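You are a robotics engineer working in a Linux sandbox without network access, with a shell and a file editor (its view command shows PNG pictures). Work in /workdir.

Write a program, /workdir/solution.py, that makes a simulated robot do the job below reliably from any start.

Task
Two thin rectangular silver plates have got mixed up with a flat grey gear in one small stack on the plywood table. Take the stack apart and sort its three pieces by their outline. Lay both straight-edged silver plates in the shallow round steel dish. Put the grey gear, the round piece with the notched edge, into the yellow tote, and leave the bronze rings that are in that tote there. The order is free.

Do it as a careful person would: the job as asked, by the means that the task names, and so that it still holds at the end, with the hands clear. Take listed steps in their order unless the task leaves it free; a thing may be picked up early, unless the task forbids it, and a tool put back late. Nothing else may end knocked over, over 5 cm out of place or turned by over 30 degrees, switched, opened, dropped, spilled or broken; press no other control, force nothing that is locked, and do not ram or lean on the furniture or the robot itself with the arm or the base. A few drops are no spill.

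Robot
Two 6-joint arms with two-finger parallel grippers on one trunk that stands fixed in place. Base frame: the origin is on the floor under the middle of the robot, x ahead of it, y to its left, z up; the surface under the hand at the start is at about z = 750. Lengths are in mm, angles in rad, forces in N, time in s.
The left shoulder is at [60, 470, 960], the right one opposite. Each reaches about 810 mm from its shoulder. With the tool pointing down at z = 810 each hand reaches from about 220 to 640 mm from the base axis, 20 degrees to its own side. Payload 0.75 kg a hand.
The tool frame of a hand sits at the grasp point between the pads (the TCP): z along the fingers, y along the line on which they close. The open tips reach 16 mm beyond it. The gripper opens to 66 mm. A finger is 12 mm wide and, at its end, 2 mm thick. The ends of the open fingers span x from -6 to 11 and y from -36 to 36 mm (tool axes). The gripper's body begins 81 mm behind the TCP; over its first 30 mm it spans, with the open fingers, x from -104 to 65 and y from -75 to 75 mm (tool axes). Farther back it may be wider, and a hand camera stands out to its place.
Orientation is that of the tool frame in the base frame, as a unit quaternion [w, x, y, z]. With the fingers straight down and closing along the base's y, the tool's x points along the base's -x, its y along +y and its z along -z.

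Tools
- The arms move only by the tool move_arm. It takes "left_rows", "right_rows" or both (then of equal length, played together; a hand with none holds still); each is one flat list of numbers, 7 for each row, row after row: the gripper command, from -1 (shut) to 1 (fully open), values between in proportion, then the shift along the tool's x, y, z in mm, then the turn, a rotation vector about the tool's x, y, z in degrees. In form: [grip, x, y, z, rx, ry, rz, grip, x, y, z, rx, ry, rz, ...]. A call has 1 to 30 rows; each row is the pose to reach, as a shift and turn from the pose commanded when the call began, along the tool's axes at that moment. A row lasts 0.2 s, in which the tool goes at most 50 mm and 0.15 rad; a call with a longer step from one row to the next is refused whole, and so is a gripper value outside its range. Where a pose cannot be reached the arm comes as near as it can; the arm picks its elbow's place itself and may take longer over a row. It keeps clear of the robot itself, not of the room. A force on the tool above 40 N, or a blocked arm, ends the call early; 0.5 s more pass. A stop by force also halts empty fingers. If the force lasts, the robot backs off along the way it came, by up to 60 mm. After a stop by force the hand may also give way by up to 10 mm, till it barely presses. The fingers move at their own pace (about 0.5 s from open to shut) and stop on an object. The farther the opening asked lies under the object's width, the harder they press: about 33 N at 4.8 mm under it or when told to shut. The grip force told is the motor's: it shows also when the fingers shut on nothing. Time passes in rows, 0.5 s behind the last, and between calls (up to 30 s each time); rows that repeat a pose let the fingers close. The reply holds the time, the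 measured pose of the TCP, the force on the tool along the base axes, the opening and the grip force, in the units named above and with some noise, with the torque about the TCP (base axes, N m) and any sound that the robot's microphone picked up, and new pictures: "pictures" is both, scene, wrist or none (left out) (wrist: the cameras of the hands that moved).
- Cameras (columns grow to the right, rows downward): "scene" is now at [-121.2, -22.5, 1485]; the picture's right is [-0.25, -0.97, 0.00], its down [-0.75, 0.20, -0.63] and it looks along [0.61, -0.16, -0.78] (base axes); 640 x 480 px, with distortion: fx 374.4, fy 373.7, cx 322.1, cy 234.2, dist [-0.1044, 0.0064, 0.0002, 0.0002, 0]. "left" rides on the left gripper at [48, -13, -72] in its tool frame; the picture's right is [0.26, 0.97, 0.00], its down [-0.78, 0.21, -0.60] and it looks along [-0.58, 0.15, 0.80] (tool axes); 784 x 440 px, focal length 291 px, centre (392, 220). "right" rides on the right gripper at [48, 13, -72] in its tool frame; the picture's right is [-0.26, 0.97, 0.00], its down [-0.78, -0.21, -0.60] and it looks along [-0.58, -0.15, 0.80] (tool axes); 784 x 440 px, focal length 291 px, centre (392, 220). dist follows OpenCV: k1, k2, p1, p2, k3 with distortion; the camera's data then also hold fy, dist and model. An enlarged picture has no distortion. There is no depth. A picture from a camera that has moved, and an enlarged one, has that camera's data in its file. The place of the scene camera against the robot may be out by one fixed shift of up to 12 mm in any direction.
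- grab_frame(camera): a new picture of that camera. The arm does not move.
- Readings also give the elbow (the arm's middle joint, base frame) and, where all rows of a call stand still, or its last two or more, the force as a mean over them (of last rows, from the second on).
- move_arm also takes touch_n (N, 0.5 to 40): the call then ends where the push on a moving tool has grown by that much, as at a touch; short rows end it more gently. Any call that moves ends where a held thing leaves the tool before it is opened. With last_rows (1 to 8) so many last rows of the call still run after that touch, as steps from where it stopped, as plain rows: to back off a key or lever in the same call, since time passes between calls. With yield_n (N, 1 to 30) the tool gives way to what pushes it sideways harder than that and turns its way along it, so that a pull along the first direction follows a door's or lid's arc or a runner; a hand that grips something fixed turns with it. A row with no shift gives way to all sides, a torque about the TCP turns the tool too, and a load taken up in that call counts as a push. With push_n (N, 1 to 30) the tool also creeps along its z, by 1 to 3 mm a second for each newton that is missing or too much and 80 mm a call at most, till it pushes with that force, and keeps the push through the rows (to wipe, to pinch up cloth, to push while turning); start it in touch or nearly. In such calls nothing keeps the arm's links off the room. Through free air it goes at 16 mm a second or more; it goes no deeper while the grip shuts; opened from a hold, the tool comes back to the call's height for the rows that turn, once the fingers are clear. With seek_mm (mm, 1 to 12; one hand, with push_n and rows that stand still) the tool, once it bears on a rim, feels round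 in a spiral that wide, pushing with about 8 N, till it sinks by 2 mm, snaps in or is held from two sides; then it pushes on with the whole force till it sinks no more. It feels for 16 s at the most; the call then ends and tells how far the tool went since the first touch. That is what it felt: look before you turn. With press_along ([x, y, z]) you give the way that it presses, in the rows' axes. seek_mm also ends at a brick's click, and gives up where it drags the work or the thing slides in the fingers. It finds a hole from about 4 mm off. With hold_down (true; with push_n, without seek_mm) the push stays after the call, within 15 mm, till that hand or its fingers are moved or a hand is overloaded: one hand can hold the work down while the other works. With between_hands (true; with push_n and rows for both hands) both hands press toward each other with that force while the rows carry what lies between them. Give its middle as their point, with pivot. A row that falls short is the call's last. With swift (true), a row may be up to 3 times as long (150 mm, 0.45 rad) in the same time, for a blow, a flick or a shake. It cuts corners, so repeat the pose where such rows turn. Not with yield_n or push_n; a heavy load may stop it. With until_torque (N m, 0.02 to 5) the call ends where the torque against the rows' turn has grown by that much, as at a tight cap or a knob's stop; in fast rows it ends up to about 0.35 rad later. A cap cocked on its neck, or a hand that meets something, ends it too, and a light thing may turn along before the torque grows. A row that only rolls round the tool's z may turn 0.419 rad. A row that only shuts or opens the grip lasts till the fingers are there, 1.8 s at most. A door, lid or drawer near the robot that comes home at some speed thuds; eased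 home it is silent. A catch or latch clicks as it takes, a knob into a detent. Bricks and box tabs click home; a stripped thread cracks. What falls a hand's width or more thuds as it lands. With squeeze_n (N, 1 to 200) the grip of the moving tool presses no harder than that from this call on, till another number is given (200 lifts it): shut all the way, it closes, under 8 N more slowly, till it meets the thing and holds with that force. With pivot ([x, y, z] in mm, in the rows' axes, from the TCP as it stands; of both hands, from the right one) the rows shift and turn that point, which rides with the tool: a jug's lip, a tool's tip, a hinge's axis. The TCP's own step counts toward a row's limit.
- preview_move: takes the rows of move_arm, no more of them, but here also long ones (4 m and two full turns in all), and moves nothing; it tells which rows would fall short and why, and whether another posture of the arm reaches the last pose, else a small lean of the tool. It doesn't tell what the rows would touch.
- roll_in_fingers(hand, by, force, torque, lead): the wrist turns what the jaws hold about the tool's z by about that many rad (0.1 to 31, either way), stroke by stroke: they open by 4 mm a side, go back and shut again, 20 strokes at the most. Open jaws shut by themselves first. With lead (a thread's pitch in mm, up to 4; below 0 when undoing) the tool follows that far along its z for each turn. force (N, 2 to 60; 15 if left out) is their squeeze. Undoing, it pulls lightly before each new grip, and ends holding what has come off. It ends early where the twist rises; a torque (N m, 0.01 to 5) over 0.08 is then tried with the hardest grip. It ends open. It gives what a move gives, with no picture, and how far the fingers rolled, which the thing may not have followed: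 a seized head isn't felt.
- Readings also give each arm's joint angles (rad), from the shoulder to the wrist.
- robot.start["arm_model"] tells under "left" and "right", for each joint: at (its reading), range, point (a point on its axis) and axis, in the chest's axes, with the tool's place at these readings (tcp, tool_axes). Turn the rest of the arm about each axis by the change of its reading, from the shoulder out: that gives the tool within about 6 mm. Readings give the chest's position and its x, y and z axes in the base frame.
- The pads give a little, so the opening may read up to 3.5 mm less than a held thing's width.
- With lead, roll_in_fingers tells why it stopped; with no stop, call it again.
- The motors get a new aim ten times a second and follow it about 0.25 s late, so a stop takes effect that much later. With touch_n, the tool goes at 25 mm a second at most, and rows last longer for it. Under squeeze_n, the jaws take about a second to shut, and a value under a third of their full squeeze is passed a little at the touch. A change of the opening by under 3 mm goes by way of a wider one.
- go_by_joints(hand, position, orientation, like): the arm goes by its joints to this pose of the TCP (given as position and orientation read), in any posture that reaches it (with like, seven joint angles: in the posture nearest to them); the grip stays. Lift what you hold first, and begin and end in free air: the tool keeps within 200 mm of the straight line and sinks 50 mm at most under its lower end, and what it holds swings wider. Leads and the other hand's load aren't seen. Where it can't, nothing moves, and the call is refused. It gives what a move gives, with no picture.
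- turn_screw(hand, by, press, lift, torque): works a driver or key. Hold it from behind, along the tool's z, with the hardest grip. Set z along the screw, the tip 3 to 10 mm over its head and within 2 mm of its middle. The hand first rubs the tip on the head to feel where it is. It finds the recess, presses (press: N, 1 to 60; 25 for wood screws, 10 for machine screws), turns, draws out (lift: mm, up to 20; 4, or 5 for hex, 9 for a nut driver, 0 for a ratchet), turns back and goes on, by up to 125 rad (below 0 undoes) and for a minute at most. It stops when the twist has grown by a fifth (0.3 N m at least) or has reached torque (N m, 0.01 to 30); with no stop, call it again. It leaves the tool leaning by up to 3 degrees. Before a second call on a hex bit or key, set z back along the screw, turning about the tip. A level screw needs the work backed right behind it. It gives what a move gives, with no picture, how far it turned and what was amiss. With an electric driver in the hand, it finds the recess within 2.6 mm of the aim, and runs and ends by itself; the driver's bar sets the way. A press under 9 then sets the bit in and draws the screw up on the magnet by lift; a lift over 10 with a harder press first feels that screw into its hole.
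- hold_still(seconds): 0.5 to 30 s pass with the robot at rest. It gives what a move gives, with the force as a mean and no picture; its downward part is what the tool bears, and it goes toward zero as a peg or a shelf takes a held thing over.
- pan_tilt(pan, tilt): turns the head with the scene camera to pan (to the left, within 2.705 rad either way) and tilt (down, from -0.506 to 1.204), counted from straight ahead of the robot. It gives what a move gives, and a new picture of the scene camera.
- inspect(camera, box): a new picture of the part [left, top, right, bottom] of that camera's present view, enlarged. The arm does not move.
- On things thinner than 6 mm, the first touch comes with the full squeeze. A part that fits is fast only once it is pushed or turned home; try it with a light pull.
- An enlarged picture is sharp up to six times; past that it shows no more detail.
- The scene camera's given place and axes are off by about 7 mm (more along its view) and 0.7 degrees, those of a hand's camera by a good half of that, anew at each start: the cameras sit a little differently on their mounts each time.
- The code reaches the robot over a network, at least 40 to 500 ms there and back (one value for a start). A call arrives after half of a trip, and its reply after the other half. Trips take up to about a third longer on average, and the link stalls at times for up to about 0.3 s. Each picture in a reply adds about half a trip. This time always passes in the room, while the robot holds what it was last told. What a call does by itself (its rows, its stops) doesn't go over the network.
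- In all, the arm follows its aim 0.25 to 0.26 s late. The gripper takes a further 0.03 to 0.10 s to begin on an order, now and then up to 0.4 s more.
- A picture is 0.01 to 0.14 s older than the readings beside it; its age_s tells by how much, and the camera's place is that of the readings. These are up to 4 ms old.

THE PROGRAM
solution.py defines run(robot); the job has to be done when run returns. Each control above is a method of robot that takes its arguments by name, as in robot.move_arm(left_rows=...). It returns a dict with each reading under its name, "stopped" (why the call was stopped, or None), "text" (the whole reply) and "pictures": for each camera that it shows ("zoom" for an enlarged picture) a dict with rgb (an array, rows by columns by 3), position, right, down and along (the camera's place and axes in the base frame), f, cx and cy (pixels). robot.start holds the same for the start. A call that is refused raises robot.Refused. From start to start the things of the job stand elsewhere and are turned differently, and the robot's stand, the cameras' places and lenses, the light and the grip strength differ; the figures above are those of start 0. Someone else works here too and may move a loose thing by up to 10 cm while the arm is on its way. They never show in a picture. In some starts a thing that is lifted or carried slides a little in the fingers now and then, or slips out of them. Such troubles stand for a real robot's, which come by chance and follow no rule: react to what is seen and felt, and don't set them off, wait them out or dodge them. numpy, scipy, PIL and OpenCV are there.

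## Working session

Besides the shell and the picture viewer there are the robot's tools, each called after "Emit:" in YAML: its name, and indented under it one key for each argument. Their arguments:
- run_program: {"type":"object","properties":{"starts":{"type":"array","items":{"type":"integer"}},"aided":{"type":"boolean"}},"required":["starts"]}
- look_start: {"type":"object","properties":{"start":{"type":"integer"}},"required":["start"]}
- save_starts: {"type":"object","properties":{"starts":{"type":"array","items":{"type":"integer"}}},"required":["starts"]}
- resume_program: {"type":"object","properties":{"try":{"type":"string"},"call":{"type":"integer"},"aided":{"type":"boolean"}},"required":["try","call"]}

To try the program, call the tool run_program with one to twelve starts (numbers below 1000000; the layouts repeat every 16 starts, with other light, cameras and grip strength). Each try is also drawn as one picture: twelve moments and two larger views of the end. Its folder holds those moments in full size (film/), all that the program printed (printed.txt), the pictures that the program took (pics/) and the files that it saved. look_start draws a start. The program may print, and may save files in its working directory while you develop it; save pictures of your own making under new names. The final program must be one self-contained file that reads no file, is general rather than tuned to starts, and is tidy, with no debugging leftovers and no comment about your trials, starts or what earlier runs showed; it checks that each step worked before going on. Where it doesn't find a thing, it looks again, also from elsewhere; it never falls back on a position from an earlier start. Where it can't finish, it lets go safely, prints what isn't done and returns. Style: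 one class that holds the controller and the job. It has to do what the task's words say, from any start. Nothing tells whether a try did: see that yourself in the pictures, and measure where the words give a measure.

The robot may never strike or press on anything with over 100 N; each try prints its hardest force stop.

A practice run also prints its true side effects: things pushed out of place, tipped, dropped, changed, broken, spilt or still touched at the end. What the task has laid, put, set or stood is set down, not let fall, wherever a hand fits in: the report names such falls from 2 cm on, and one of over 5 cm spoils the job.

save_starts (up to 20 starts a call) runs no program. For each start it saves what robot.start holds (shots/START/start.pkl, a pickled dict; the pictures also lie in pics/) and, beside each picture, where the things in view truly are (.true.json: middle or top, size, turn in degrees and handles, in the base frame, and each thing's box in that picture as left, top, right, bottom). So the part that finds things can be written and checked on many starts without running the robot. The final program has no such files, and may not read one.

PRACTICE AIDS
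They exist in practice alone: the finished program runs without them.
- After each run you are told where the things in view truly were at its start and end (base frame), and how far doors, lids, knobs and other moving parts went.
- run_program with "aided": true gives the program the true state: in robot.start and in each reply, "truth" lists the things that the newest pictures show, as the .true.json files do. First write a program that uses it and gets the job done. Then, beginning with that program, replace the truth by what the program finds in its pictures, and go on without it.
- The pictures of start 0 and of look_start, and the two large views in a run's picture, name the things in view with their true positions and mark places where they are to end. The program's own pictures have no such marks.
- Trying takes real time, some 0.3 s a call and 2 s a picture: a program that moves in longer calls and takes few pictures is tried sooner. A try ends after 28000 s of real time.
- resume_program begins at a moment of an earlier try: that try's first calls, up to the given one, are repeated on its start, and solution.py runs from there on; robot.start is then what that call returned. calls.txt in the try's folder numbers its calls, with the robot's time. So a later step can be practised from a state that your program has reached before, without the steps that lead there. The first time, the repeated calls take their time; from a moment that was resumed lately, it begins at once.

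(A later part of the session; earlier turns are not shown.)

```bash
cd /workdir; sed -n 1,420p src/d_job.py
```

```text
# ---- the controller and the job

class Sorter:
    """Looks at the table, carries the uppermost stray piece to its container, and looks again."""

    def __init__(self, robot):
        self.robot = robot
        self.state = dict(robot.start)
        self.arms = [self.describe(hand) for hand in HANDS]
        self.head = None
        self.wood = {}
        self.things = []
        self.bare_spots = np.zeros((0, 3))
        self.origin = np.zeros(3)
        self.held = None
        self.laid = {kind: [] for kind in COUNTS}
        self.fallen = {}
        self.failures = []

    def describe(self, hand):
        """An arm's geometry, and first guesses of what is learnt about it on the way."""
        model, picture = self.state["arm_model"][hand], self.state["pictures"][hand]
        chest = np.array(self.state["chest position"])
        arm = SimpleNamespace(
            name=hand, at=np.array(model["at"])[JOINTS], point=np.array(model["point"])[JOINTS] + chest,
            axis=unit(np.array(model["axis"])[JOINTS]), tcp=np.array(model["tcp"]) + chest,
            tool=turn(turn_of(np.array(model["tool_axes"]).T)), command=None, grip=1.0, parked=False,
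            lag=np.array([[-3.5, 4, 0, -4, -8, -4], [2.5, 45, 22, 4, 8, 4]]) / 1000,
            droop=np.eye(3), offset=np.zeros(3), mount_shift=np.zeros(3), calibrated=False)
        position, axes = self.read_pose(arm)
        arm.shoulder = arm.point[1]
        arm.eye = (picture["position"] - position) @ axes
        arm.sight = np.array([picture[k] for k in ("right", "down", "along")]) @ axes
        return arm

    # ---- readings

    def read_pose(self, arm):
        w, x, y, z = self.state[arm.name + "_orientation"]
        return np.array(self.state[arm.name + "_position"], float), Rotation.from_quat([x, y, z, w]).as_matrix()

    def joints(self):
        angles = np.array(self.state[self.arm.name + "_joint angles"])[JOINTS]
        return inverse(self.arm, *self.read_pose(self.arm), angles)

    def opening(self):
        return self.state[self.arm.name + "_opening"]

    def tilt(self, tip):
        """The turn from the hand's read to its true orientation; it swings round with the arm."""
        swing = spin(heading(self.arm, tip))
        return swing @ self.arm.droop @ swing.T

    def pose(self):
        """The point between the fingertips, and the hand's true axes."""
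        position, axes = self.read_pose(self.arm)
        tip = position + axes @ TIP
        return tip, self.tilt(tip) @ axes

    def load(self):
        """The held piece where it is now."""
        tip, axes = self.pose()
        own = axes @ pitched(self.held.pitch).T
        return thing(self.held.kind, tip + axes @ self.held.offset, np.arctan2(-own[0, 1], own[1, 1]), own[:, 2])

    # ---- motion

    def note(self, reply):
        """Takes in a reply, and raises if the call was cut short or the held piece is gone."""
        self.state.update(reply)
        trouble = reply["stopped"]
        if self.held and self.opening() < WIDTHS[self.held.kind][0] - 8:
            trouble = f"the {self.held.kind} slipped out of the fingers"
            self.fallen[self.held.kind], self.held = self.load().top - self.origin, None
        if trouble:
            self.break_off(trouble)

    def break_off(self, trouble):
        """Ends the present step after a call that left the commanded pose unknown."""
        self.arm.command = None
        if not self.held:
            self.aim_jaws(self.opening() + 6)
        raise RuntimeError(trouble)

    def play(self, steps):
        """Plays rows, each a shift and a turn in tool axes."""
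        rows = [float(v) for shift, swing in steps for v in (self.arm.grip, *shift, *np.degrees(swing))]
        self.note(self.robot.move_arm(**{self.arm.name + "_rows": rows}, pictures="none"))

    def send(self, poses):
        """Commands the TCP through these poses."""
        steps, (p0, a0) = [], self.arm.command
        for p, a in poses:
            w = turn_of(a0.T @ a)
            n = int(max(np.linalg.norm(p - p0) / 45, np.linalg.norm(w) / 0.14)) + 1
            steps += [(p0 + (p - p0) * i / n, a0 @ turn(w * i / n)) for i in range(1, n + 1)]
            p0, a0 = p, a
        for first in range(0, len(steps), 30):
            batch, (p0, a0) = steps[first:first + 30], self.arm.command
            self.play([((p - p0) @ a0, turn_of(a0.T @ a)) for p, a in batch])
            if "out of reach" in self.state["text"]:
                self.break_off("the arm fell short of a pose")
            self.arm.command = batch[-1]

    def regain(self):
        """At the start and after a stop: lifts the hand clear and gives it a pose that it is known to aim at."""
        tip, axes = self.pose()
        if tip[2] < HOVER:
            way = (within_reach(self.arm, np.r_[tip[:2], HOVER], axes) - tip) @ axes
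            self.play([(way * share, np.zeros(3)) for share in np.linspace(0.1, 1, 10)])
        position, axes = self.read_pose(self.arm)
        position, quaternion = position + 10 * UP, np.roll(Rotation.from_matrix(axes).as_quat(), 1)
        self.note(self.robot.go_by_joints(hand=self.arm.name, position=position.tolist(),
                                          orientation=quaternion.tolist(),
                                          like=self.state[self.arm.name + "_joint angles"]))
        self.arm.command = position, axes

    def move(self, tip, axes, speed=25.0, learn=True):
        """Takes the fingertips along a straight line, leading each joint by its friction."""
        arm = self.arm
        if arm.command is None:
            self.regain()
        arm.parked = False
        axes = self.tilt(tip).T @ axes
        p0, a0 = self.read_pose(arm)
        tip0 = p0 + a0 @ TIP
        twist = yaw_of(arm, tip, axes) - yaw_of(arm, tip0, a0)
        swing = turn_of(axes @ (spin(twist) @ a0).T)
        q0 = q = self.joints()
        aim = inverse(arm, *arm.command, q)
        way, poses = np.zeros(6), []
        n = int(max(np.linalg.norm(tip - tip0) / speed, (abs(twist) + np.linalg.norm(swing)) / 0.08)) + 3
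        for u in (1 - np.cos(np.pi * np.arange(1, n + 1) / n)) / 2:
            a = turn(swing * u) @ spin(twist * u) @ a0
            goal = inverse(arm, tip0 + u * (tip - tip0) - a @ TIP, a, q)
            moving = np.abs(goal - q) > 0.001
            way, q = np.where(moving, np.sign(goal - q), way), np.where(moving, goal, q)
            wanted = np.where(way == 0, aim, goal - np.where(way > 0, *arm.lag))
            sudden = not poses and np.abs(wanted - aim - (goal - q0)).max() > 0.012
            poses += [forward(arm, aim + (wanted - aim) * k)[:2] for k in ((0.5, 0.8, 1) if sudden else (1,))]
            aim = wanted
        self.send(poses + poses[-1:])
        if learn:
            q = self.joints()
            news = np.clip(q - aim - np.where(way > 0, *arm.lag), -0.012, 0.012) * (way * (q - q0) > 0.003)
            arm.lag += news * np.where(way > 0, [[0.7], [0.3]], [[0.3], [0.7]])

    def rise(self, z, speed=10.0):
        if self.arm.command is None:
            self.regain()
        tip, axes = self.pose()
        if tip[2] < z - 3:
            self.move(within_reach(self.arm, np.r_[tip[:2], z], axes), axes, speed)

    def feel_down(self, lowest):
        """Lowers the fingertips in small steps; tells whether something bore them above the lowest height."""
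        z = self.pose()[0][2]
        while z > lowest:
            position, axes = self.arm.command
            self.send([(position - UP * step, axes) for step in (1.2, 2.4)])
            before, z = z, self.pose()[0][2]
            if before - z < 0.6:
                return True
        return False

    def aim_jaws(self, opening):
        self.arm.grip = float(np.clip(2 * opening / OPEN - 1, -1, 1))

    def jaws(self, opening, rows=3):
        self.aim_jaws(opening)
        self.send([self.arm.command] * rows)

    def take_up(self, arm):
        """Makes this the working arm: parks the other and shifts what is known to where this one finds it."""
        if arm is not self.arm:
            self.park()
        self.arm = arm
        self.shift_things(arm.offset - self.origin)

    def park(self):
        """Takes the empty hand out of the scene camera's view."""
        if not self.arm.parked:
            self.rise(HOVER + 10)
            self.aim_jaws(OPEN)
            self.move(self.arm.shoulder * [1, 0.9, 1] + [190, 0, 75], DOWN, 35)
            self.arm.parked = True

    # ---- cameras

    def picture(self, camera, box=None):
        if box is None:
            picture = self.robot.grab_frame(camera=camera)["pictures"][camera]
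        else:
            picture = self.robot.inspect(camera=camera, box=[int(v) for v in box])["pictures"]["zoom"]
        view = view_of(picture)
        if camera in HANDS:
            axes = turn(turn_of(view["axes"].T @ self.arm.sight))
            tip = view["eye"] + axes @ (TIP - self.arm.eye)
            view.update(self.hand_camera(tip, self.tilt(tip) @ axes))
        self.wood[camera] = add_colours(view, self.wood.get(camera))["wood"]
        return view

    def hand_camera(self, tip, axes):
        return dict(eye=tip + axes @ (self.arm.eye + self.arm.mount_shift - TIP), axes=self.arm.sight @ axes.T)

    def close_up(self, camera, middle, half):
        """A picture enlarged to a square round a point."""
        view = self.head
        if camera in HANDS:
            view = {**view_of(self.robot.start["pictures"][camera]), **self.hand_camera(*self.pose())}
        pixels = project(view, middle + CORNERS * 2 * half)
        size = np.array(view["rgb"].shape[1::-1])
        low = np.clip(pixels.min(0), 0, size - 80)
        return self.picture(camera, [*low, *np.clip(pixels.max(0), low + 80, size)])

    def calibrate(self):
        """Finds the hand camera's true place from where it sees the open fingertips."""
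        view = self.picture(self.arm.name, [225, 80, 560, 268])
        shift = fit_mount({**view, "eye": self.arm.eye, "axes": self.arm.sight}, self.opening())
        if shift is not None:
            self.arm.mount_shift, self.arm.calibrated = shift, True

    def level(self, pieces):
        """Corrects the hand's tilt, and the pieces just measured with it, by one of them that lies flat."""
        tip, _ = self.pose()
        flat = [piece for piece in pieces if min(piece.up[2], (piece.up @ self.tilt(tip))[2]) > np.cos(0.125)]
        if flat:
            best = max(flat, key=lambda piece: piece.score + (piece.kind == "plate"))
            fix, swing = turn(np.cross(best.up, UP)), spin(heading(self.arm, tip))
            self.arm.droop = swing.T @ fix @ swing @ self.arm.droop
            for piece in pieces:
                piece.top, piece.up = tip + fix @ (piece.top - tip), fix @ piece.up
                piece.up = UP if piece.up[2] > np.cos(0.07) else piece.up

    # ---- what lies where

    def known(self, *kinds):
        return [item for item in self.things if item.kind in kinds]

    def within(self, container):
        return [item for item in self.known("ring", *COUNTS) if holds(container, item)]

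    def home(self, kind):
        return self.known(HOMES[kind])[0]

    def at_home(self, kind):
        return [piece for piece in sure(self.known(kind)) if holds(self.home(kind), piece)]

    def missing(self, kind):
        """How many pieces have not been seen in their container; after a fall only those laid there count."""
        there = max(len(self.at_home(kind)), len(sure(self.laid[kind])))
        return max(COUNTS[kind] - (min(there, len(self.laid[kind])) if kind in self.fallen else there), 0)

    def strays(self):
        """Pieces outside their container, and such as fell into it and are yet to be laid down properly."""
        pieces = []
        for kind, laid in self.laid.items():
            inside = self.at_home(kind)
            if len(inside) < COUNTS[kind] or self.missing(kind):
                pieces += [piece for piece in self.known(kind) if not holds(self.home(kind), piece)]
            if self.missing(kind) and kind in self.fallen and len(inside) > len(laid):
                places = np.reshape([piece.top for piece in laid], (-1, 3)) + self.home(kind).top
                pieces.append(max(inside, key=lambda piece: apart(places, piece.top).sum()))
        return pieces

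    def failures_at(self, piece):
        """The hand's poses at which picking up a piece at this place has failed."""
        return [(tip + self.origin, axes) for place, tip, axes in self.failures
                if apart(place + self.origin, piece.top) < 24]

    def candidates(self):
        return [piece for piece in self.strays() if len(self.failures_at(piece)) < TRIES]

    def ground(self, point):
        """The height of the table, or of a container's floor, at a point."""
        return max([TABLE] + [floor_of(item) for item in self.known(*HOLLOWS) if outside(item, point) < 0])

    def shift_things(self, shift):
        """Shifts the map; the deck is part of the robot and stays."""
        self.origin = self.origin + shift
        for item in self.things:
            item.top = item.top + shift * (item.kind != "deck")

    def forget(self, items):
        self.things = [item for item in self.things if not any(item is gone for gone in items)]

    def remember(self, items):
        """Newly seen things replace what was known of their kind, or not recognised, at their places."""
        self.forget([old for old in self.things for new in items
                     if apart(old.top, new.top) < {new.kind: 24, "other": 36}.get(old.kind, 0)])
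        self.things += items

    def scene_pieces(self, view, middle, half):
        """Pieces near middle; the scene camera is too far off to tell their height or tilt."""
        return [thing(piece.kind, at_height(view, piece.top, middle[2]), piece.yaw, score=piece.score)
                for piece in find_pieces(view, [middle], half)]

    def hand_pieces(self, middle, half, expected=()):
        """Pieces near middle as the hand camera measures them.

        One that has fallen may rest on a rim, and one in the deck's shadow is as dark as the fingers.
        """
        rims = [np.r_[middle[:2], container.top[2] + 8] for container in self.known(*HOLLOWS)
                if self.fallen and abs(outside(container, middle)) < half + 20]
        view = self.close_up(self.arm.name, middle, half + 45)
        view["hidden"] &= not near_deck(middle)
        return find_pieces(view, [middle, *rims], half + 10 * len(rims), expected)

    def overview(self):
        """A picture of the table and the two containers in it; the head turns till both are found."""
        for pan in (0.0, 0.3, -0.3):
            reply = self.robot.pan_tilt(pan=pan, tilt=0.9)
            self.note(reply)
            self.head = view_of(reply["pictures"]["scene"])
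            view = self.close_up("scene", np.array([540.0, 0.0, TABLE]), 340)
            guesses = [thing(kind, [450, 0, TABLE + SHAPES[kind][3]]) for kind in HOLLOWS]
            found = [fit_container(view, guess, 400) for guess in guesses]
            if all(found):
                for container, guess in zip(found, guesses):
                    container.top = at_height(view, container.top, guess.top[2])
                return view, found
        raise RuntimeError("the dish and the tote are not both in view")

    def survey(self):
        """Parks the arms and maps the table afresh with the scene camera."""
        for arm in self.arms:
            self.take_up(arm)
            self.park()
        view, containers = self.overview()
        deck = thing("deck", [DECK_EDGE - SHAPES["deck"][0], 0, TABLE + SHAPES["deck"][3]])
        self.things, self.origin = [deck, *containers], np.zeros(3)
        grid = level_grid([450, 0, TABLE + 8], 450, 3)
        area, bare = table_area(view, grid)
        for container in containers:
            middle = np.r_[container.top[:2], floor_of(container) + 8]
            close = self.close_up("scene", middle, SPANS[container.kind] + 35)
            self.remember(sure(self.scene_pieces(close, middle, SPANS[container.kind])))
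            self.remember(find_rings(close, container) if container.kind == "tote" else [])
            area &= np.min([outside(container, at_height(view, grid, z)) for z in (TABLE, container.top[2])], 0) > 6
        free = ndi.distance_transform_edt(area & bare) * 3 > 50
        self.bare_spots = grid[::3, ::3][free[::3, ::3]] - 8 * UP
        blobs, count = ndi.label(ndi.binary_opening(area & ~bare, iterations=2))
        for points in (grid[blobs == k + 1] for k in range(count)):
            middle = (points.min(0) + points.max(0)) / 2 + 6 * UP
            half = np.clip(apart(points, middle).max(), 25, 90)
            pieces = self.scene_pieces(self.close_up("scene", middle, half + 40), middle, half)
            self.remember(pieces)
            if not pieces and len(points) > 90:
                self.things.append(thing("other", np.r_[middle[:2], TABLE + SHAPES["other"][3]]))

    def displace(self, container, about, shift, swing):
        for item in [*self.within(container), container]:
            item.top, item.yaw = about + shift * [1, 1, 0] + spin(swing) @ (item.top - about), item.yaw + swing

    def track(self, view, container, half):
        """Finds a container again in the hand camera's view; tells how far it was off, or None if it is not seen."""
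        before = container.top
        if container.kind == "dish" or self.pose()[0][2] > container.top[2]:
            found = fit_container(view, container, half)
            if found is None:
                return None
            self.displace(container, before, found.top - before, found.yaw - container.yaw)
        if container.kind == "tote":
            self.track_rings(view, container)
        return apart(container.top, before)

    def track_rings(self, view, tote):
        """Refines the tote's place by the rings in it, which show even where its walls are out of view."""
        rings = find_rings(view, tote)
        pairs = np.array([(old.top, new.top) for old in self.known("ring") for new in rings
                          if apart(old.top, new.top) < 27])
        if len(pairs) > 1:
            about, goal = pairs.mean(0)
            old, new = ((pairs - [about, goal]) @ [1, 1j, 0]).T
            self.displace(tote, about, goal - about, np.angle(np.vdot(old, new)))
        self.remember(rings)

    def look_into(self, container):
        """Measures a container and what is in it with the hand camera; returns as track does."""
        view = self.picture(self.arm.name)
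        if self.held:
            piece = self.load()
            view = hide(view, piece.top + (hull_of(piece) - piece.top) * 1.1)
        off = self.track(view, container, 130)
        if off is not None:
            middle = np.r_[container.top[:2], floor_of(container) + 8]
            self.remember(sure(find_pieces(view, [middle], SPANS[container.kind])))
        return off

    def lookouts(self, kinds):
        """Places at which to look for lost pieces, each with a turn of the hand; the likeliest come first."""
        falls = [self.fallen[kind] for kind in kinds if kind in self.fallen]
        likely = [(place, 0.0) for place in falls] + [(item.top - self.origin, 0.0) for item in self.known("other")]
        likely += [(item.top - self.origin, yaw) for item in self.known(*HOLLOWS) for yaw in (0.0, 1.4, -1.4)]
        likely += [(np.array([DECK_EDGE + 25, y, TABLE]), 0.0) for y in range(-160, 161, 80)]
        grid = [(np.array([x, y, TABLE]), 0.0) for x in (250, 360, 470, 580) for y in range(-300, 301, 120)]
        ranks = [weight * apart(falls or [self.head["eye"]], place).min() + 60 * abs(yaw)
                 for group, weight in ((likely, 0.3), (grid, 1.0)) for place, yaw in group]
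        return [(likely + grid)[k] for k in np.argsort(ranks)]

    def search(self, kinds):
        """Looks over the table with the hand cameras till a piece of these kinds turns up."""
        for place, yaw in self.lookouts(kinds):
            self.take_up(min(self.arms, key=lambda arm: apart(place, arm.shoulder)))
            arm, middle = self.arm, np.r_[(place + self.origin)[:2], TABLE + 12]
            lean = leaning(arm, middle, min(lean_needed(arm, middle), 0.6))
            axes = lean @ spin(heading(arm, middle) + yaw) @ DOWN
            self.move(within_reach(arm, middle - 135 * axes[:, 2] + 25 * axes[:, 0], axes), axes)
            self.remember([piece for piece in sure(self.hand_pieces(middle, 85)) if piece.kind in kinds])
            if self.candidates() or not any(map(self.missing, kinds)):
                return

    # ---- picking

    def plan_grasp(self, arm, piece):
        """The best way for this arm to grip the piece, with an eye to reaching its container afterwards."""
        if piece.kind == "plate":
```

```bash
cd /workdir; sed -n 420,750p src/d_job.py
```

```text
        if piece.kind == "plate":
            yaws, backs, openings = [0, np.pi], [25, 12, 0], np.array([52, 45])
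        else:
            yaws, backs, openings = np.arange(24) * np.pi / 12, [0], np.array([OPEN, 57, 52])
        yaw, back, size, pitch = combinations(yaws, backs, range(len(openings)), np.radians(np.arange(-30, 36, 5)))
        frames = axes_of(piece) @ turns(np.outer(yaw, UP))
        axes = frames @ pitched(pitch)
        depth = GRIP_DEPTHS[piece.kind] - 5 * np.abs(np.sin(pitch))
        tips = piece.top - back[:, None] * frames[..., 0] - depth[:, None] * frames[..., 2]
        fingers = np.array([gripper_points([opening, WIDTHS[piece.kind][1] - 2]) for opening in openings])
        points = tips[:, None] + fingers[size] @ axes.transpose(0, 2, 1)
        ground, lowest = self.ground(piece.top), hull_of(piece)[:, 2].min()
        ground = lowest if lowest < ground + 6 else ground
        short = np.maximum(ground - 1.5 - points[..., 2].min(1), 0) / piece.up[2]
        tips, points = tips + short[:, None] * piece.up, points + short[:, None, None] * piece.up
        others = [item for item in self.things if item is not piece]
        beyond = np.maximum(lean_needed(arm, self.home(piece.kind).top) - back / HAND_LENGTH - pitch, 0)
        eyes = tips + axes @ (arm.eye - 3 * TIP)
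        cost = (strain(arm, tips, axes) + crowding(others, points, 15) + (pitch / 0.26) ** 2 + 0.1 * short ** 2
                + np.minimum(beyond / 0.15, 5) ** 2 + 0.3 * (openings[0] - openings[size]) + 0.1 * (backs[0] - back)
                + screening(self.known(*HOLLOWS), eyes, piece.top) + mirroring(piece, eyes))
        for failure in self.failures_at(piece):
            cost += 8 * np.exp(-unlike(tips, axes, *failure) / 1.5)
        if arm is self.arm and not arm.parked:
            cost += np.minimum(unlike(tips, axes, *self.pose()), 2 if self.pose()[0][2] > HOVER - 15 else 6)
        k = cost.argmin()
        return SimpleNamespace(cost=cost[k], tip=tips[k], axes=axes[k], opening=openings[size[k]], pitch=pitch[k],
                               depth=depth[k] - short[k], room=clearance(self.known(*WALLS), points[k]))

    def sight_piece(self, guess, first):
        """The uppermost piece at the guess, as the hand camera measures it; a first look also aligns the map.

        A partly hidden piece may have given the scene camera several overlapping guesses; the nearest one counts.
        """
        half = 45 if first else 20
        guesses = [other for other in self.known(guess.kind) if first and outside(guess, other.top) < 0] or [guess]

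        def error(piece):
            places = [at_height(self.head, other.top, piece.top[2]) if first else other.top for other in guesses]
            return piece.top - min(places, key=lambda place: apart(place, piece.top))

        def is_neighbour(piece):
            nearer = min(apart(piece.top, other.top) for other in guesses) - 15
            return any(apart(piece.top, other.top) < nearer for other in self.known(piece.kind))

        pieces = [piece for piece in self.hand_pieces(guess.top, half, [guess]) if apart(error(piece), 0) < half + 10]
        matches = [piece for piece in pieces if not is_neighbour(piece)]
        if not matches:
            raise RuntimeError(f"the {guess.kind} is not where it was")
        self.level(pieces)
        piece = min(matches, key=lambda piece: apart(error(piece), 0) + 30 * (piece.kind != guess.kind))
        self.forget(guesses)
        if first and piece.kind == guess.kind and apart(self.origin + error(piece), 0) < 45:
            self.shift_things(error(piece))
            self.arm.offset = self.origin
        elif piece.kind == guess.kind and apart(error(piece), 0) < 12:
            self.shift_things(error(piece) * [1, 1, 0])
        self.remember(pieces)
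        for _ in pieces:
            above = [other for other in pieces if lies_on(other, piece) and margin(other) > min(margin(piece), 0)]
            piece = max(above, key=margin, default=piece)
        return piece

    def approach(self, piece):
        """Brings the open fingers to just over the piece, measuring it anew on the way down.

        Returns the piece and the grasp, which is None if the piece has to be drawn away from a wall first.
        """
        stage = 0
        for look in range(10):
            if look == 0:
                self.take_up(min(self.arms, key=lambda arm: self.plan_grasp(arm, piece).cost))
                grasp = self.plan_grasp(self.arm, piece)
            along = grasp.axes[:, 2]
            standoff = ((HOVER - grasp.tip[2]) / -along[2], 43, 20)[stage]
            self.aim_jaws(grasp.opening if stage else OPEN)
            self.move(within_reach(self.arm, grasp.tip - standoff * along, grasp.axes), grasp.axes, 8 if look else 30)
            if not self.arm.calibrated and stage == 0:
                self.calibrate()
            piece = self.sight_piece(piece, look == 0)
            if stage == 0:
                self.track_neighbours(piece)
            grasp = self.plan_grasp(self.arm, piece)
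            if self.ground(piece.top) == TABLE and grasp.room < (6 if self.failures_at(piece) else 0):
                return piece, None
            if grasp.cost >= IMPOSSIBLE:
                raise RuntimeError(f"the fingers have no room at the {piece.kind}")
            tip, axes = self.pose()
            aside = np.linalg.norm(np.cross(tip - grasp.tip, grasp.axes[:, 2]))
            askew = np.linalg.norm(turn_of(axes.T @ grasp.axes))
            if aside < 2 + 0.25 * standoff and askew < 0.2:
                stage += 1
            elif aside < 20 and askew < 0.35 and stage == 2:
                stage = 1
            else:
                stage = 0
                self.rise(HOVER - 5)
            if stage == 3:
                return piece, grasp
        raise RuntimeError(f"the hand does not settle over the {piece.kind}")

    def track_neighbours(self, piece):
        near = [container for container in self.known(*HOLLOWS) if outside(container, piece.top) < 70]
        view = self.picture(self.arm.name) if near else None
        self.forget([piece])
        for container in near:
            self.track(view, container, 40)
        self.remember([piece])

    def slide_clear(self, piece):
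        """Draws a piece away from what crowds it, under the shut fingertips."""
        arm, others, ways = self.arm, [item for item in self.things if item is not piece], circle(24)
        gaps = [outside(item, piece.top + SLIDE * ways) - 20 * (item.kind in WALLS) for item in others]
        way = ways[np.min(gaps, 0).argmax()]
        shift, yaw, lean, away = combinations([0, 8], np.arange(12) * np.pi / 6, *[np.radians([0, 10, 20, 30])] * 2)
        spots = piece.top + np.outer(shift, way)
        axes = turns(np.outer(away, np.cross(UP, way))) @ leaning(arm, spots, lean) @ turns(np.outer(yaw, UP)) @ DOWN
        fingers = spots[:, None] + gripper_points([0]) @ axes.transpose(0, 2, 1)
        cost = (np.maximum(strain(arm, spots, axes), strain(arm, spots + SLIDE * way, axes)) + 0.1 * shift
                + crowding(others, fingers, 3) + (lean ** 2 + away ** 2) / 0.3 ** 2)
        if cost.min() >= IMPOSSIBLE:
            raise RuntimeError(f"the fingers have no room at the {piece.kind}")
        spot, axes = spots[cost.argmin()], axes[cost.argmin()]
        self.rise(HOVER - 5)
        self.aim_jaws(0)
        self.move(within_reach(arm, spot - (HOVER - spot[2]) * axes[:, 2], axes), axes)
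        self.move(spot - 4 * axes[:, 2], axes, 6, learn=False)
        if not self.feel_down(spot[2] - 10) or self.pose()[0][2] > spot[2] + 8:
            raise RuntimeError(f"the fingertips did not come to rest on the {piece.kind}")
        self.move(self.pose()[0] + SLIDE * way - 9 * UP, axes, 4, learn=False)

    def pick(self, piece):
        """Grips the piece, or makes room for gripping it next time."""
        piece, grasp = self.approach(piece)
        if grasp is None:
            return self.slide_clear(piece)
        self.move(grasp.tip, grasp.axes, 5, learn=False)
        short = self.pose()[0][2] - grasp.tip[2]
        if short > max(grasp.depth - 2, 4):
            raise RuntimeError(f"a finger came down on something at the {piece.kind}")
        if short > 2:
            position, axes = self.arm.command
            self.send([(position + UP * (short - 1.5), axes)] * 2)
        self.jaws(0, 6)
        low, high = WIDTHS[piece.kind]
        if not low < self.opening() < high:
            self.jaws(grasp.opening)
            raise RuntimeError(f"the fingers did not close on the {piece.kind}")
        tip, axes = self.pose()
        self.held = SimpleNamespace(kind=piece.kind, pitch=grasp.pitch, offset=(piece.top - tip) @ axes * [1, 0, 1])
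        self.forget([piece])
        self.failures = [failure for failure in self.failures if apart(failure[0] + self.origin, piece.top) > 45]
        place = piece.top - self.home(piece.kind).top
        self.laid[piece.kind] = [other for other in self.laid[piece.kind] if apart(other.top, place) > 12]

    # ---- placing

    def measure_load(self):
        """Measures how the piece sits in the fingers."""
        guess = self.load()
        view = self.close_up(self.arm.name, guess.top, 55)
        fit = fit_plate(view, guess, 4) if guess.kind == "plate" else fit_gear(view, guess)
        tip, axes = self.pose()
        if fit and fit.score > 0.35:
            offset, normal = (fit.top - tip) @ axes, fit.up @ axes
            if abs(offset[1]) < 3 and abs(normal[1]) < 0.2:
                self.held.offset, self.held.pitch = offset, np.arctan2(-normal[0], -normal[2])

    def plan_placing(self, container):
        """The best pose at which the held piece touches down in the container, or on the table if that is None."""
        arm, held, now = self.arm, self.held, self.load()
        height, body = SHAPES[held.kind][3], body_points(held.kind)
        if container:
            spots = level_grid([*container.top[:2], floor_of(container)], 78, 3).reshape(-1, 3)
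            spots = spots[outside(container, spots) < (-28 if container.kind == "tote" else -44)]
            mates = [item for item in self.within(container) if item.kind == "plate"]
            first_yaw = mates[0].yaw if mates else container.yaw if container.kind == "tote" else now.yaw
        else:
            spots, first_yaw = self.bare_spots + self.origin, 0.0
        index, yaw = combinations(np.arange(len(spots)), first_yaw + np.arange(24) * np.pi / 12)
        tops, frames = spots[index] + UP * height, turns(np.outer(yaw, UP))
        near = [item for item in self.things if outside(item, spots).min() < 150]
        cost = crowding(near, tops[:, None] + body @ frames.transpose(0, 2, 1), 10)
        change = apart(tops, now.top) / 20 + 4 * np.abs(wrap(yaw - now.yaw))
        cost += np.minimum(change, 2 + change / 10)
        if not container:
            cost += np.abs(np.max([apart(tops, other.shoulder) for other in self.arms], 0) - 560) / 10
        elif held.kind == "plate" and not mates:
            cost += 0.5 * np.maximum(22 - np.abs(np.sum((tops - container.top) * frames[..., 1], -1)), 0)
        promise = cost + (lean_needed(arm, tops) / 0.25) ** 2 + (wrap(yaw - heading(arm, tops)) / 1.6) ** 2
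        best, lean, share = combinations(np.argsort(promise)[:500], np.radians([0, 6, 12, 18, 24, 30]), [1, 0.5, 0])
        axes = leaning(arm, tops[best], lean) @ frames[best] @ pitched(held.pitch * share)
        tips = tops[best] - axes @ held.offset
        load = tips[:, None] + (held.offset + body @ pitched(held.pitch)) @ axes.transpose(0, 2, 1)
        fingers = tips[:, None] + gripper_points([self.opening() + 5]) @ axes.transpose(0, 2, 1)
        lift = (spots[0, 2] - np.minimum(load[..., 2].min(1), fingers[..., 2].min(1)))[:, None] * UP
        cost = (cost[best] + strain(arm, tips + lift, axes) + crowding(near, fingers + lift[:, None], 3)
                + (lift[:, 2] / 6) ** 2 + (lean / 0.3) ** 2 + 0.5 * (1 - share))
        k = cost.argmin()
        return SimpleNamespace(cost=cost[k], tip=tips[k] + lift[k], axes=axes[k], floor=spots[0, 2],
                               room=clearance(near, np.vstack([load[k], fingers[k]]) + lift[k]))

    def carry_to(self, plan, back=0.0):
        """Carries the piece to over a planned pose, or to so far short of it, just above what stands in the way."""
        tip, axes = self.pose()
        goal = plan.tip + back * unit(plan.axes[:, 0] * [1, 1, 0])
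        path = np.linspace(tip, goal, 20)
        ridge = max([TABLE + 25] + [item.top[2] for item in self.things
                                    if item.kind != "deck" and outside(item, path).min() < 75])
        hang = max(plan.tip[2] - plan.floor, tip[2] - hull_of(self.load())[:, 2].min())
        z = ridge + hang + 16 + 0.5 * back
        self.rise(z, 6)
        self.move(within_reach(self.arm, np.r_[goal[:2], z], plan.axes), plan.axes, 18)

    def reach_container(self, container):
        """Brings the piece over its place in the container; returns the plan for it, or None if there is none."""
        unseen = 0
        for _ in range(7):
            plan = self.plan_placing(container)
            if plan.cost >= IMPOSSIBLE or unseen > 2:
                break
            self.carry_to(plan, 50.0 * unseen)
            self.measure_load()
            off = self.look_into(container)
            unseen = unseen + 1 if off is None else 0
            plan = self.plan_placing(container)
            tip, axes = self.pose()
            if not unseen and apart(tip, plan.tip) < 8 and np.linalg.norm(turn_of(axes.T @ plan.axes)) < 0.15:
                return plan
        return None

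    def set_down(self, plan):
        for height in (3,) if plan.room > 1 else (9, 3):
            self.move(plan.tip + UP * height, plan.axes, 5, learn=False)
            if self.pose()[0][2] > plan.tip[2] + height + 2:
                break
        if not self.feel_down(plan.tip[2] - 15):
            raise RuntimeError(f"nothing bears the {self.held.kind}")
        piece, self.held = self.load(), None
        self.jaws(self.opening() + 8)
        tip, axes = self.pose()
        self.move(tip - 12 * axes[:, 2], axes, 4, learn=False)
        self.rise(HOVER + 10)
        self.jaws(OPEN)
        return piece

    def put_on_table(self):
        """Sets the held piece down on a bare spot where either hand can take it again."""
        plan = self.plan_placing(None)
        self.carry_to(plan)
        self.set_down(plan)

    def deliver(self):
        container = self.home(self.held.kind)
        self.rise(self.pose()[0][2] + 30, 5)
        self.measure_load()
        plan = self.reach_container(container)
        if plan is None:
            return self.put_on_table()
        self.move(plan.tip + 22 * UP, plan.axes, 6)
        off = self.look_into(container)
        plan = self.plan_placing(container)
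        if off is None or off > 25 or plan.cost >= IMPOSSIBLE:
            raise RuntimeError(f"the {container.kind} is not where it was")
        piece = self.set_down(plan)
        shown = any(fit.kind == piece.kind and apart(fit.top, piece.top) < 20
                    for fit in self.hand_pieces(piece.top, 20, [thing(piece.kind, piece.top, piece.yaw)]))
        self.laid[piece.kind].append(thing(piece.kind, piece.top - container.top, score=float(shown)))

    # ---- the job

    def next_piece(self):
        """A piece that fell into its container, else the stray one that lies most freely; None if there is none."""
        self.survey()
        lost = [kind for kind in COUNTS if self.missing(kind)]
        if lost and not self.candidates():
            self.search(lost)
        return max(self.candidates(), default=None, key=lambda piece: (
            holds(self.home(piece.kind), piece), margin(piece) - 0.1 * len(self.failures_at(piece))))

    def sort_one(self):
        """Takes one piece a step nearer to its place; tells whether there was any to take."""
        if not self.held:
            piece = self.next_piece()
            if piece is None:
                return False
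            place = piece.top - self.origin
            try:
                self.pick(piece)
            finally:
                if not self.held:
                    tip, axes = self.pose()
                    self.failures.append((place, tip - self.origin, axes))
        if self.held:
            self.deliver()
        return True

    def let_go(self):
        """Sets down what is still held and takes the hand away; tells whether that worked."""
        if self.held:
            self.put_on_table()
        self.park()
        return True

    def attempt(self, step):
        """Runs a step and returns its result, or None if it ran into trouble."""
        try:
            return step()
        except (RuntimeError, ValueError, self.robot.Refused) as trouble:
            print(f"Trying again: {trouble}")
            return None

    def sort(self):
        for _ in range(ROUNDS):
            if self.attempt(self.sort_one) is False:
                break
        clear = any(self.attempt(self.let_go) for _ in range(TRIES))
        undone = [] if clear else ["the hand is not clear"]
        for kind in COUNTS:
            count = max(self.missing(kind), sum(piece.kind == kind for piece in self.strays()))
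            if count:
                undone.append(f"{count} {kind} not seen laid in the {HOMES[kind]}")
        print("Not done: " + "; ".join(undone) if undone else "Done: all three pieces are sorted.")


def run(robot):
    Sorter(robot).sort()
```

```bash
cd /workdir; ls runs | tail -8; ls runs/035* ; cat dev/build.py; cat dev/tr.sh; diff src_026/d_job.py src/d_job.py
```

```text
035_start176
035_start177
035_start178
035_start179
035_start180
035_start181
035_start182
035_start183
runs/035_start172:
calls.txt
film
film.png
pics
printed.txt
solution.py

runs/035_start173:
calls.txt
film
film.png
pics
printed.txt
solution.py

runs/035_start174:
calls.txt
film
film.png
pics
printed.txt
solution.py

runs/035_start175:
calls.txt
film
film.png
pics
printed.txt
solution.py

runs/035_start176:
calls.txt
film
film.png
pics
printed.txt
solution.py

runs/035_start177:
calls.txt
film
film.png
pics
printed.txt
solution.py

runs/035_start178:
calls.txt
film
film.png
pics
printed.txt
solution.py

runs/035_start179:
calls.txt
film
film.png
pics
printed.txt
solution.py

runs/035_start180:
calls.txt
film
film.png
pics
printed.txt
solution.py

runs/035_start181:
calls.txt
film
film.png
pics
printed.txt
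solution.py

runs/035_start182:
calls.txt
film
film.png
pics
printed.txt
solution.py

runs/035_start183:
calls.txt
film
film.png
pics
printed.txt
solution.py
import sys,glob
# build.py final | dev | replay RUN N [extra files] | extra FILE
s=''.join(open(f).read() for f in sorted(glob.glob('/workdir/src/[a-d]_*.py')))
if sys.argv[1]!='final':
    s+=open('/workdir/dev/rec.py').read()+'\nREPLAY=%r\n'%(((sys.argv[2],int(sys.argv[3])) if sys.argv[1]=='replay' else None),)+open('/workdir/dev/harness.py').read()
    for f in (sys.argv[2:] if sys.argv[1]=='extra' else sys.argv[4:]): s+=open(f).read()
open('/workdir/solution.py','w').write(s); compile(s,'solution.py','exec'); print(len(s.splitlines()),'lines')
#!/bin/bash
# tr.sh run [from] [to]
grep -av ' move \| jaws \|plan_grasp\|overview\|plan_placing\|regain\|calibrate\|track_n\|feel_down\|measure_load\|hand_pieces' /workdir/runs/$1/trace.txt | sed 's/<dish[^>]*>, <tote[^>]*>, //; s/, <other[^>]*>//g; s/droop.* all/all/; s/  */ /g' | cut -c1-${W:-230} | sed -n "${2:-1},${3:-\$}p"
79,82c79,86
<             self.arm.command = None
<             if not self.held:
<                 self.aim_jaws(self.opening() + 6)
<             raise RuntimeError(trouble)
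---
>             self.break_off(trouble)
> 
>     def break_off(self, trouble):
>         """Ends the present step after a call that left the commanded pose unknown."""
>         self.arm.command = None
>         if not self.held:
>             self.aim_jaws(self.opening() + 6)
>         raise RuntimeError(trouble)
99a104,105
>             if "out of reach" in self.state["text"]:
>                 self.break_off("the arm fell short of a pose")
222c228,229
<         flat = [piece for piece in pieces if piece.up[2] > np.cos(0.13)]
---
>         tip, _ = self.pose()
>         flat = [piece for piece in pieces if min(piece.up[2], (piece.up @ self.tilt(tip))[2]) > np.cos(0.125)]
224d230
<             tip, _ = self.pose()
275a282
>         """Shifts the map; the deck is part of the robot and stays."""
278c285
<             item.top = item.top + shift
---
>             item.top = item.top + shift * (item.kind != "deck")
295c302,305
<         """Pieces near middle as the hand camera measures them; one that has fallen may rest on a rim."""
---
>         """Pieces near middle as the hand camera measures them.
> 
>         One that has fallen may rest on a rim, and one in the deck's shadow is as dark as the fingers.
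>         """
298a309
>         view["hidden"] &= not near_deck(middle)
322c333,334
<         self.things, self.origin = [thing("deck", [-10, 0, TABLE + SHAPES["deck"][3]]), *containers], np.zeros(3)
---
>         deck = thing("deck", [DECK_EDGE - SHAPES["deck"][0], 0, TABLE + SHAPES["deck"][3]])
>         self.things, self.origin = [deck, *containers], np.zeros(3)
385a398
>         likely += [(np.array([DECK_EDGE + 25, y, TABLE]), 0.0) for y in range(-160, 161, 80)]
423a437
>         eyes = tips + axes @ (arm.eye - 3 * TIP)
426c440
<                 + screening(self.known(*HOLLOWS), tips + axes @ (arm.eye - 3 * TIP), piece.top))
---
>                 + screening(self.known(*HOLLOWS), eyes, piece.top) + mirroring(piece, eyes))
436c450,453
<         """The uppermost piece at the guess, as the hand camera measures it; a first look also aligns the map."""
---
>         """The uppermost piece at the guess, as the hand camera measures it; a first look also aligns the map.
> 
>         A partly hidden piece may have given the scene camera several overlapping guesses; the nearest one counts.
>         """
437a455
>         guesses = [other for other in self.known(guess.kind) if first and outside(guess, other.top) < 0] or [guess]
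440c458,459
<             return piece.top - (at_height(self.head, guess.top, piece.top[2]) if first else guess.top)
---
>             places = [at_height(self.head, other.top, piece.top[2]) if first else other.top for other in guesses]
>             return piece.top - min(places, key=lambda place: apart(place, piece.top))
443c462
<             nearer = apart(piece.top, guess.top) - 15
---
>             nearer = min(apart(piece.top, other.top) for other in guesses) - 15
452c471
<         self.forget([guess])
---
>         self.forget(guesses)
530c549
<         self.move(self.pose()[0] + SLIDE * way - 4 * UP, axes, 4, learn=False)
---
>         self.move(self.pose()[0] + SLIDE * way - 9 * UP, axes, 4, learn=False)
551a571
>         self.failures = [failure for failure in self.failures if apart(failure[0] + self.origin, piece.top) > 45]
```

```bash
cd /workdir; cat runs/035_start172/printed.txt | head -50; ls runs/035_start172/pics | tail -30; ls runs/035_start172/film; cat dev/harness.py; cat dev/rec.py
```

```text
Trying again: the plate is not where it was
Trying again: the plate slipped out of the fingers
Done: all three pieces are sorted.
131_zoom.json
131_zoom.png
132_zoom.json
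132_zoom.png
134_zoom.json
134_zoom.png
137_zoom.json
137_zoom.png
139_zoom.json
139_zoom.png
145_zoom.json
145_zoom.png
148_zoom.json
148_zoom.png
149_left.json
149_left.png
151_left.json
151_left.png
163_zoom.json
163_zoom.png
165_scene.json
165_scene.png
166_zoom.json
166_zoom.png
167_zoom.json
167_zoom.png
168_zoom.json
168_zoom.png
169_zoom.json
169_zoom.png
00_0s.png
01_17s.png
02_39s.png
03_58s.png
04_73s.png
05_98s.png
06_120s.png
07_147s.png
08_173s.png
09_206s.png
10_254s.png
11_285s.png


# ======== development harness
import builtins
_trace = open('trace.txt', 'w')
def print(*a):
    builtins.print(*a, file=_trace, flush=True)
    if str(a[0]).startswith(('Done', 'Not done', 'CRASH')): builtins.print(*a)
def _instrument():
    np.set_printoptions(precision=1, suppress=True, linewidth=220)
    def short(x):
        if isinstance(x, SimpleNamespace):
            if hasattr(x, 'shoulder'): return x.name
            if hasattr(x, 'top'): return f"<{x.kind} {x.top} y{np.degrees(x.yaw):.0f} t{np.degrees(np.arccos(min(x.up[2],1))):.0f} s{x.score:.2f}>"
            if hasattr(x, 'cost'):
                a = x.axes
                return f"<plan c{x.cost:.1f} {x.tip} y{np.degrees(np.arctan2(-a[0,1],a[1,1])):.0f} t{np.degrees(np.arccos(min(-a[2,2],1))):.0f} " + " ".join(f"{k}={float(getattr(x,k)):.2f}" for k in ('opening','back','pitch','room') if hasattr(x,k)) + ">"
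        if isinstance(x, dict): return 'view'
        if isinstance(x, (list, tuple)): return '[' + ', '.join(map(short, x)) + ']'
        if isinstance(x, np.ndarray): return str(x) if x.ndim == 1 else 'A'
        if isinstance(x, float): return f'{x:.1f}'
        return str(x)
    depth = [0]; stack = []
    def wrapm(name, after=None, quiet=False):
        f = getattr(Sorter, name)
        def g(self, *a, **k):
            depth[0] += 1; stack.append(name); a0 = short(a)
            try: r = f(self, *a, **k)
            finally: depth[0] -= 1; stack.pop()
            extra = after(self, a, r) if after else ''
            if not quiet: print(f"{self.state['time']:6.1f} #{len(self.robot.log)} {name} {a0} -> {short(r)} {extra}")
            return r
        setattr(Sorter, name, g)
    def keep(self, a, v):
        self.robot.views.append((([s for s in stack if s != 'close_up'] or ['-'])[-1], {k: v[k] for k in ('rgb', 'f', 'centre', 'eye', 'axes')}, len(self.robot.log)))
    wrapm('picture', keep, True)
    wrapm('move', lambda s, a, r: f"err {s.pose()[0]-a[0]} F {s.state[s.arm.name+'_contact_force']} o {s.opening()}")
    wrapm('feel_down', lambda s, a, r: f"tip {s.pose()[0]} F {s.state[s.arm.name+'_contact_force']}")
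    wrapm('jaws', lambda s, a, r: f"o {s.opening()}")
    wrapm('survey', lambda s, a, r: short([t for t in s.things if t.kind not in ('deck', 'ring')]) + f" rings {len(s.known('ring'))} laid {[len(v) for v in s.laid.values()]}")
    wrapm('calibrate', lambda s, a, r: f"{s.arm.mount_shift} {s.arm.calibrated}")
    wrapm('sight_piece', lambda s, a, r: f"droop {np.degrees(turn_of(s.arm.droop))} all {short(s.known('plate','gear'))}")
    wrapm('measure_load', lambda s, a, r: f"{s.held.offset} {np.degrees(s.held.pitch):.0f}")
    wrapm('look_into', lambda s, a, r: short(a[0]) + short([t for t in s.within(a[0]) if t.kind != 'ring']) + f" rings {len(s.known('ring'))}")
    for n in ('hand_pieces', 'plan_grasp', 'plan_placing', 'regain', 'search', 'track_neighbours', 'put_on_table', 'overview', 'slide_clear'): wrapm(n)
    if hasattr(Sorter, 'dev_hook'): Sorter.dev_hook()


def run(robot):
    import traceback
    _instrument()
    now = dict(robot.start)
    robot = Replay(robot, *REPLAY) if REPLAY else Recorder(robot)
    robot.views = []
    try:
        sorter = Sorter(robot)
        if REPLAY and REPLAY[1] == 0: sorter.state.update(now)
        sorter.sort()
    except Exception: print('CRASH', traceback.format_exc())
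    finally: robot.save(robot.views)


def _pack(rgb): return cv2.imencode('.jpg', rgb[..., ::-1], [cv2.IMWRITE_JPEG_QUALITY, 96, cv2.IMWRITE_JPEG_SAMPLING_FACTOR, cv2.IMWRITE_JPEG_SAMPLING_FACTOR_444])[1].tobytes()
def _unpack(b): return np.ascontiguousarray(cv2.imdecode(np.frombuffer(b, np.uint8), 1)[..., ::-1]) if isinstance(b, bytes) else b


class Recorder:
    def __init__(s, robot):
        s.robot = robot; s.start = robot.start; s.Refused = robot.Refused; s.log = []
    def __getattr__(s, name):
        def call(**kw):
            r = getattr(s.robot, name)(**kw); s.log.append((name, kw, r)); return r
        return call
    def save(s, views):
        import pickle
        done = {}
        def pack(v):
            if id(v['rgb']) not in done: done[id(v['rgb'])] = _pack(v['rgb'])
            return {**v, 'rgb': done[id(v['rgb'])]}
        log = [(n, kw, {**r, 'pictures': {k: pack(p) for k, p in (r.get('pictures') or {}).items()}}) for n, kw, r in s.log]
        pickle.dump((s.start, log, [(t, pack(v), n) for t, v, n in views]), open('log.pkl', 'wb'))


class Replay(Recorder):
    """Feeds the first n logged replies of an earlier try to the program, then goes on with the real robot."""
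    def __init__(s, robot, run, n):
        import pickle
        s.robot = robot; s.Refused = getattr(robot, 'Refused', ValueError); s.log = []
        s.start, old, _ = pickle.load(open(f'/workdir/runs/{run}/log.pkl', 'rb')); s.old = old[:n]
    def __getattr__(s, name):
        def call(**kw):
            if len(s.log) < len(s.old):
                e = s.old[len(s.log)]; assert e[0] == name, (len(s.log), e[0], name)
                r = {**e[2], 'pictures': {k: {**p, 'rgb': _unpack(p['rgb'])} for k, p in e[2]['pictures'].items()}}
            else: r = getattr(s.robot, name)(**kw)
            s.log.append((name, kw, r)); return r
        return call
```

View /workdir/runs/035_start172/film.png

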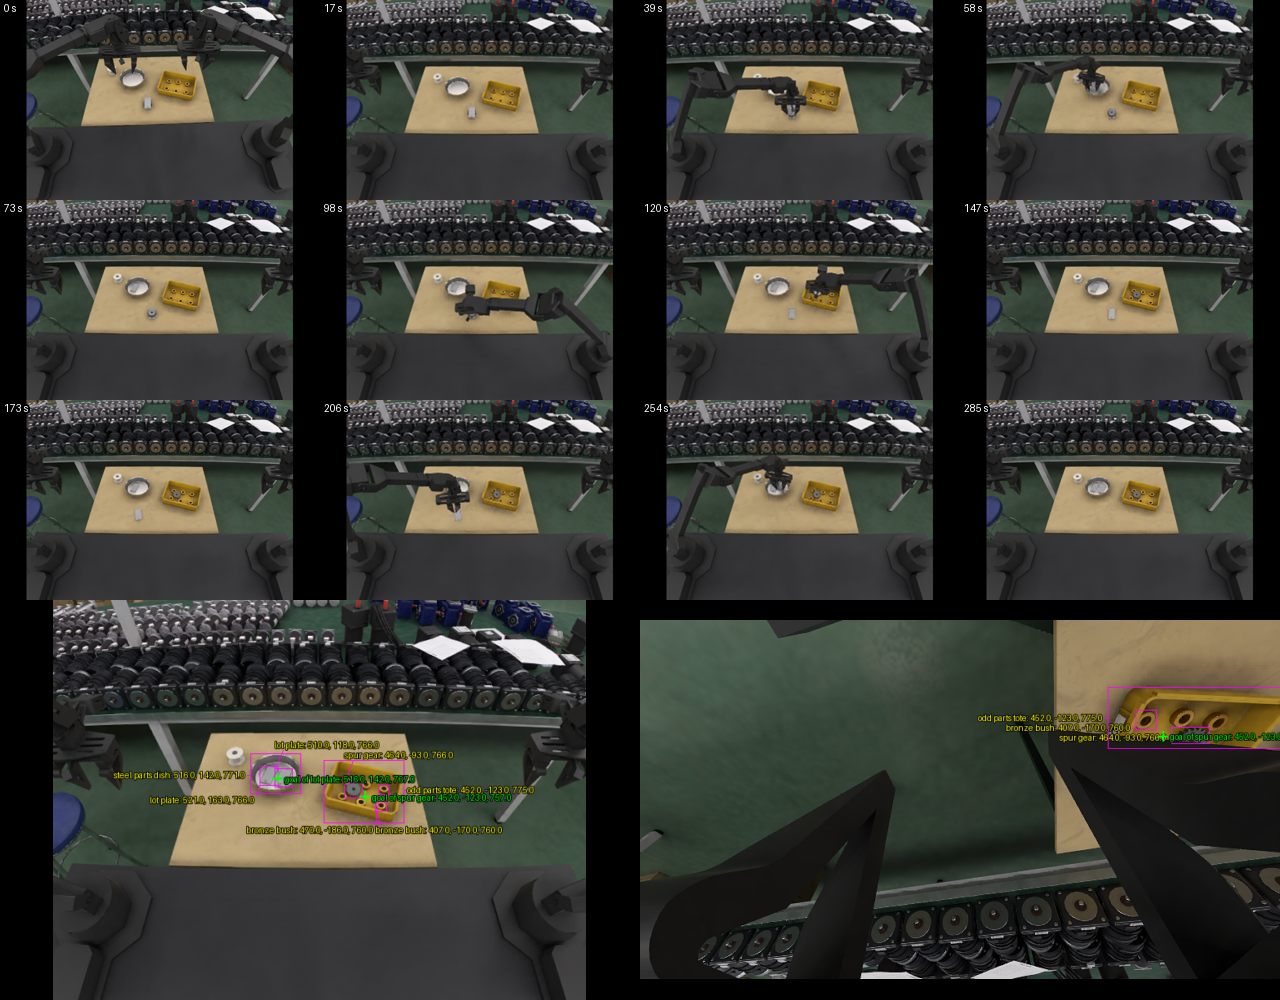

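```bash
cd /workdir; for s in 172 179 181; do echo == $s; cat runs/035_start$s/printed.txt; ls runs/035_start$s/pics | grep png | tr '\n' ' '; echo; done; head -5 runs/035_start172/calls.txt | cut -c1-200
```

```text
== 172
Trying again: the plate is not where it was
Trying again: the plate slipped out of the fingers
Done: all three pieces are sorted.
000_left.png 000_right.png 000_scene.png 006_scene.png 007_zoom.png 008_zoom.png 009_zoom.png 010_zoom.png 011_zoom.png 015_zoom.png 016_zoom.png 018_zoom.png 021_zoom.png 027_zoom.png 031_zoom.png 032_left.png 034_left.png 044_zoom.png 047_scene.png 048_zoom.png 049_zoom.png 050_zoom.png 051_zoom.png 053_zoom.png 056_zoom.png 057_zoom.png 060_zoom.png 062_zoom.png 068_zoom.png 072_zoom.png 073_right.png 076_right.png 087_zoom.png 090_scene.png 091_zoom.png 092_zoom.png 093_zoom.png 094_zoom.png 095_zoom.png 098_zoom.png 100_zoom.png 104_scene.png 105_zoom.png 106_zoom.png 107_zoom.png 108_zoom.png 109_zoom.png 112_zoom.png 114_zoom.png 116_zoom.png 127_scene.png 128_zoom.png 129_zoom.png 130_zoom.png 131_zoom.png 132_zoom.png 134_zoom.png 137_zoom.png 139_zoom.png 145_zoom.png 148_zoom.png 149_left.png 151_left.png 163_zoom.png 165_scene.png 166_zoom.png 167_zoom.png 168_zoom.png 169_zoom.png 
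== 179
Trying again: the gear is not where it was
Done: all three pieces are sorted.
000_left.png 000_right.png 000_scene.png 006_scene.png 007_zoom.png 008_zoom.png 009_zoom.png 010_zoom.png 011_zoom.png 014_zoom.png 015_zoom.png 017_zoom.png 020_zoom.png 025_zoom.png 029_zoom.png 030_left.png 032_left.png 042_zoom.png 045_scene.png 046_zoom.png 047_zoom.png 048_zoom.png 049_zoom.png 050_zoom.png 054_zoom.png 057_zoom.png 059_zoom.png 064_zoom.png 070_zoom.png 071_left.png 075_zoom.png 076_left.png 080_zoom.png 081_left.png 096_scene.png 097_zoom.png 098_zoom.png 099_zoom.png 100_zoom.png 101_zoom.png 102_zoom.png 105_zoom.png 106_zoom.png 108_zoom.png 112_scene.png 113_zoom.png 114_zoom.png 115_zoom.png 116_zoom.png 117_zoom.png 118_zoom.png 121_zoom.png 122_right.png 124_zoom.png 126_zoom.png 131_zoom.png 135_zoom.png 136_right.png 138_zoom.png 139_right.png 142_right.png 150_zoom.png 152_scene.png 153_zoom.png 154_zoom.png 155_zoom.png 156_zoom.png 157_zoom.png 159_zoom.png 161_zoom.png 164_zoom.png 169_zoom.png 173_zoom.png 174_left.png 176_left.png 187_zoom.png 189_scene.png 190_zoom.png 191_zoom.png 192_zoom.png 193_zoom.png 
== 181
Trying again: the plate is not where it was
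Done: all three pieces are sorted.
000_left.png 000_right.png 000_scene.png 006_scene.png 007_zoom.png 008_zoom.png 009_zoom.png 010_zoom.png 011_zoom.png 012_zoom.png 015_zoom.png 016_zoom.png 018_zoom.png 021_zoom.png 026_zoom.png 030_zoom.png 031_left.png 033_left.png 045_zoom.png 048_scene.png 049_zoom.png 050_zoom.png 051_zoom.png 052_zoom.png 053_zoom.png 056_zoom.png 057_zoom.png 059_zoom.png 062_zoom.png 067_zoom.png 072_zoom.png 073_right.png 076_zoom.png 077_right.png 081_zoom.png 082_right.png 085_right.png 094_zoom.png 097_scene.png 098_zoom.png 099_zoom.png 100_zoom.png 101_zoom.png 102_zoom.png 105_zoom.png 107_zoom.png 111_scene.png 112_zoom.png 113_zoom.png 114_zoom.png 115_zoom.png 116_zoom.png 118_zoom.png 121_zoom.png 123_zoom.png 129_zoom.png 132_zoom.png 133_left.png 136_left.png 146_zoom.png 149_scene.png 150_zoom.png 151_zoom.png 152_zoom.png 153_zoom.png 
1 1.0 s go_by_joints
2 4.9 s move_arm
3 6.1 s go_by_joints
4 9.8 s move_arm
5 11.2 s pan_tilt
```

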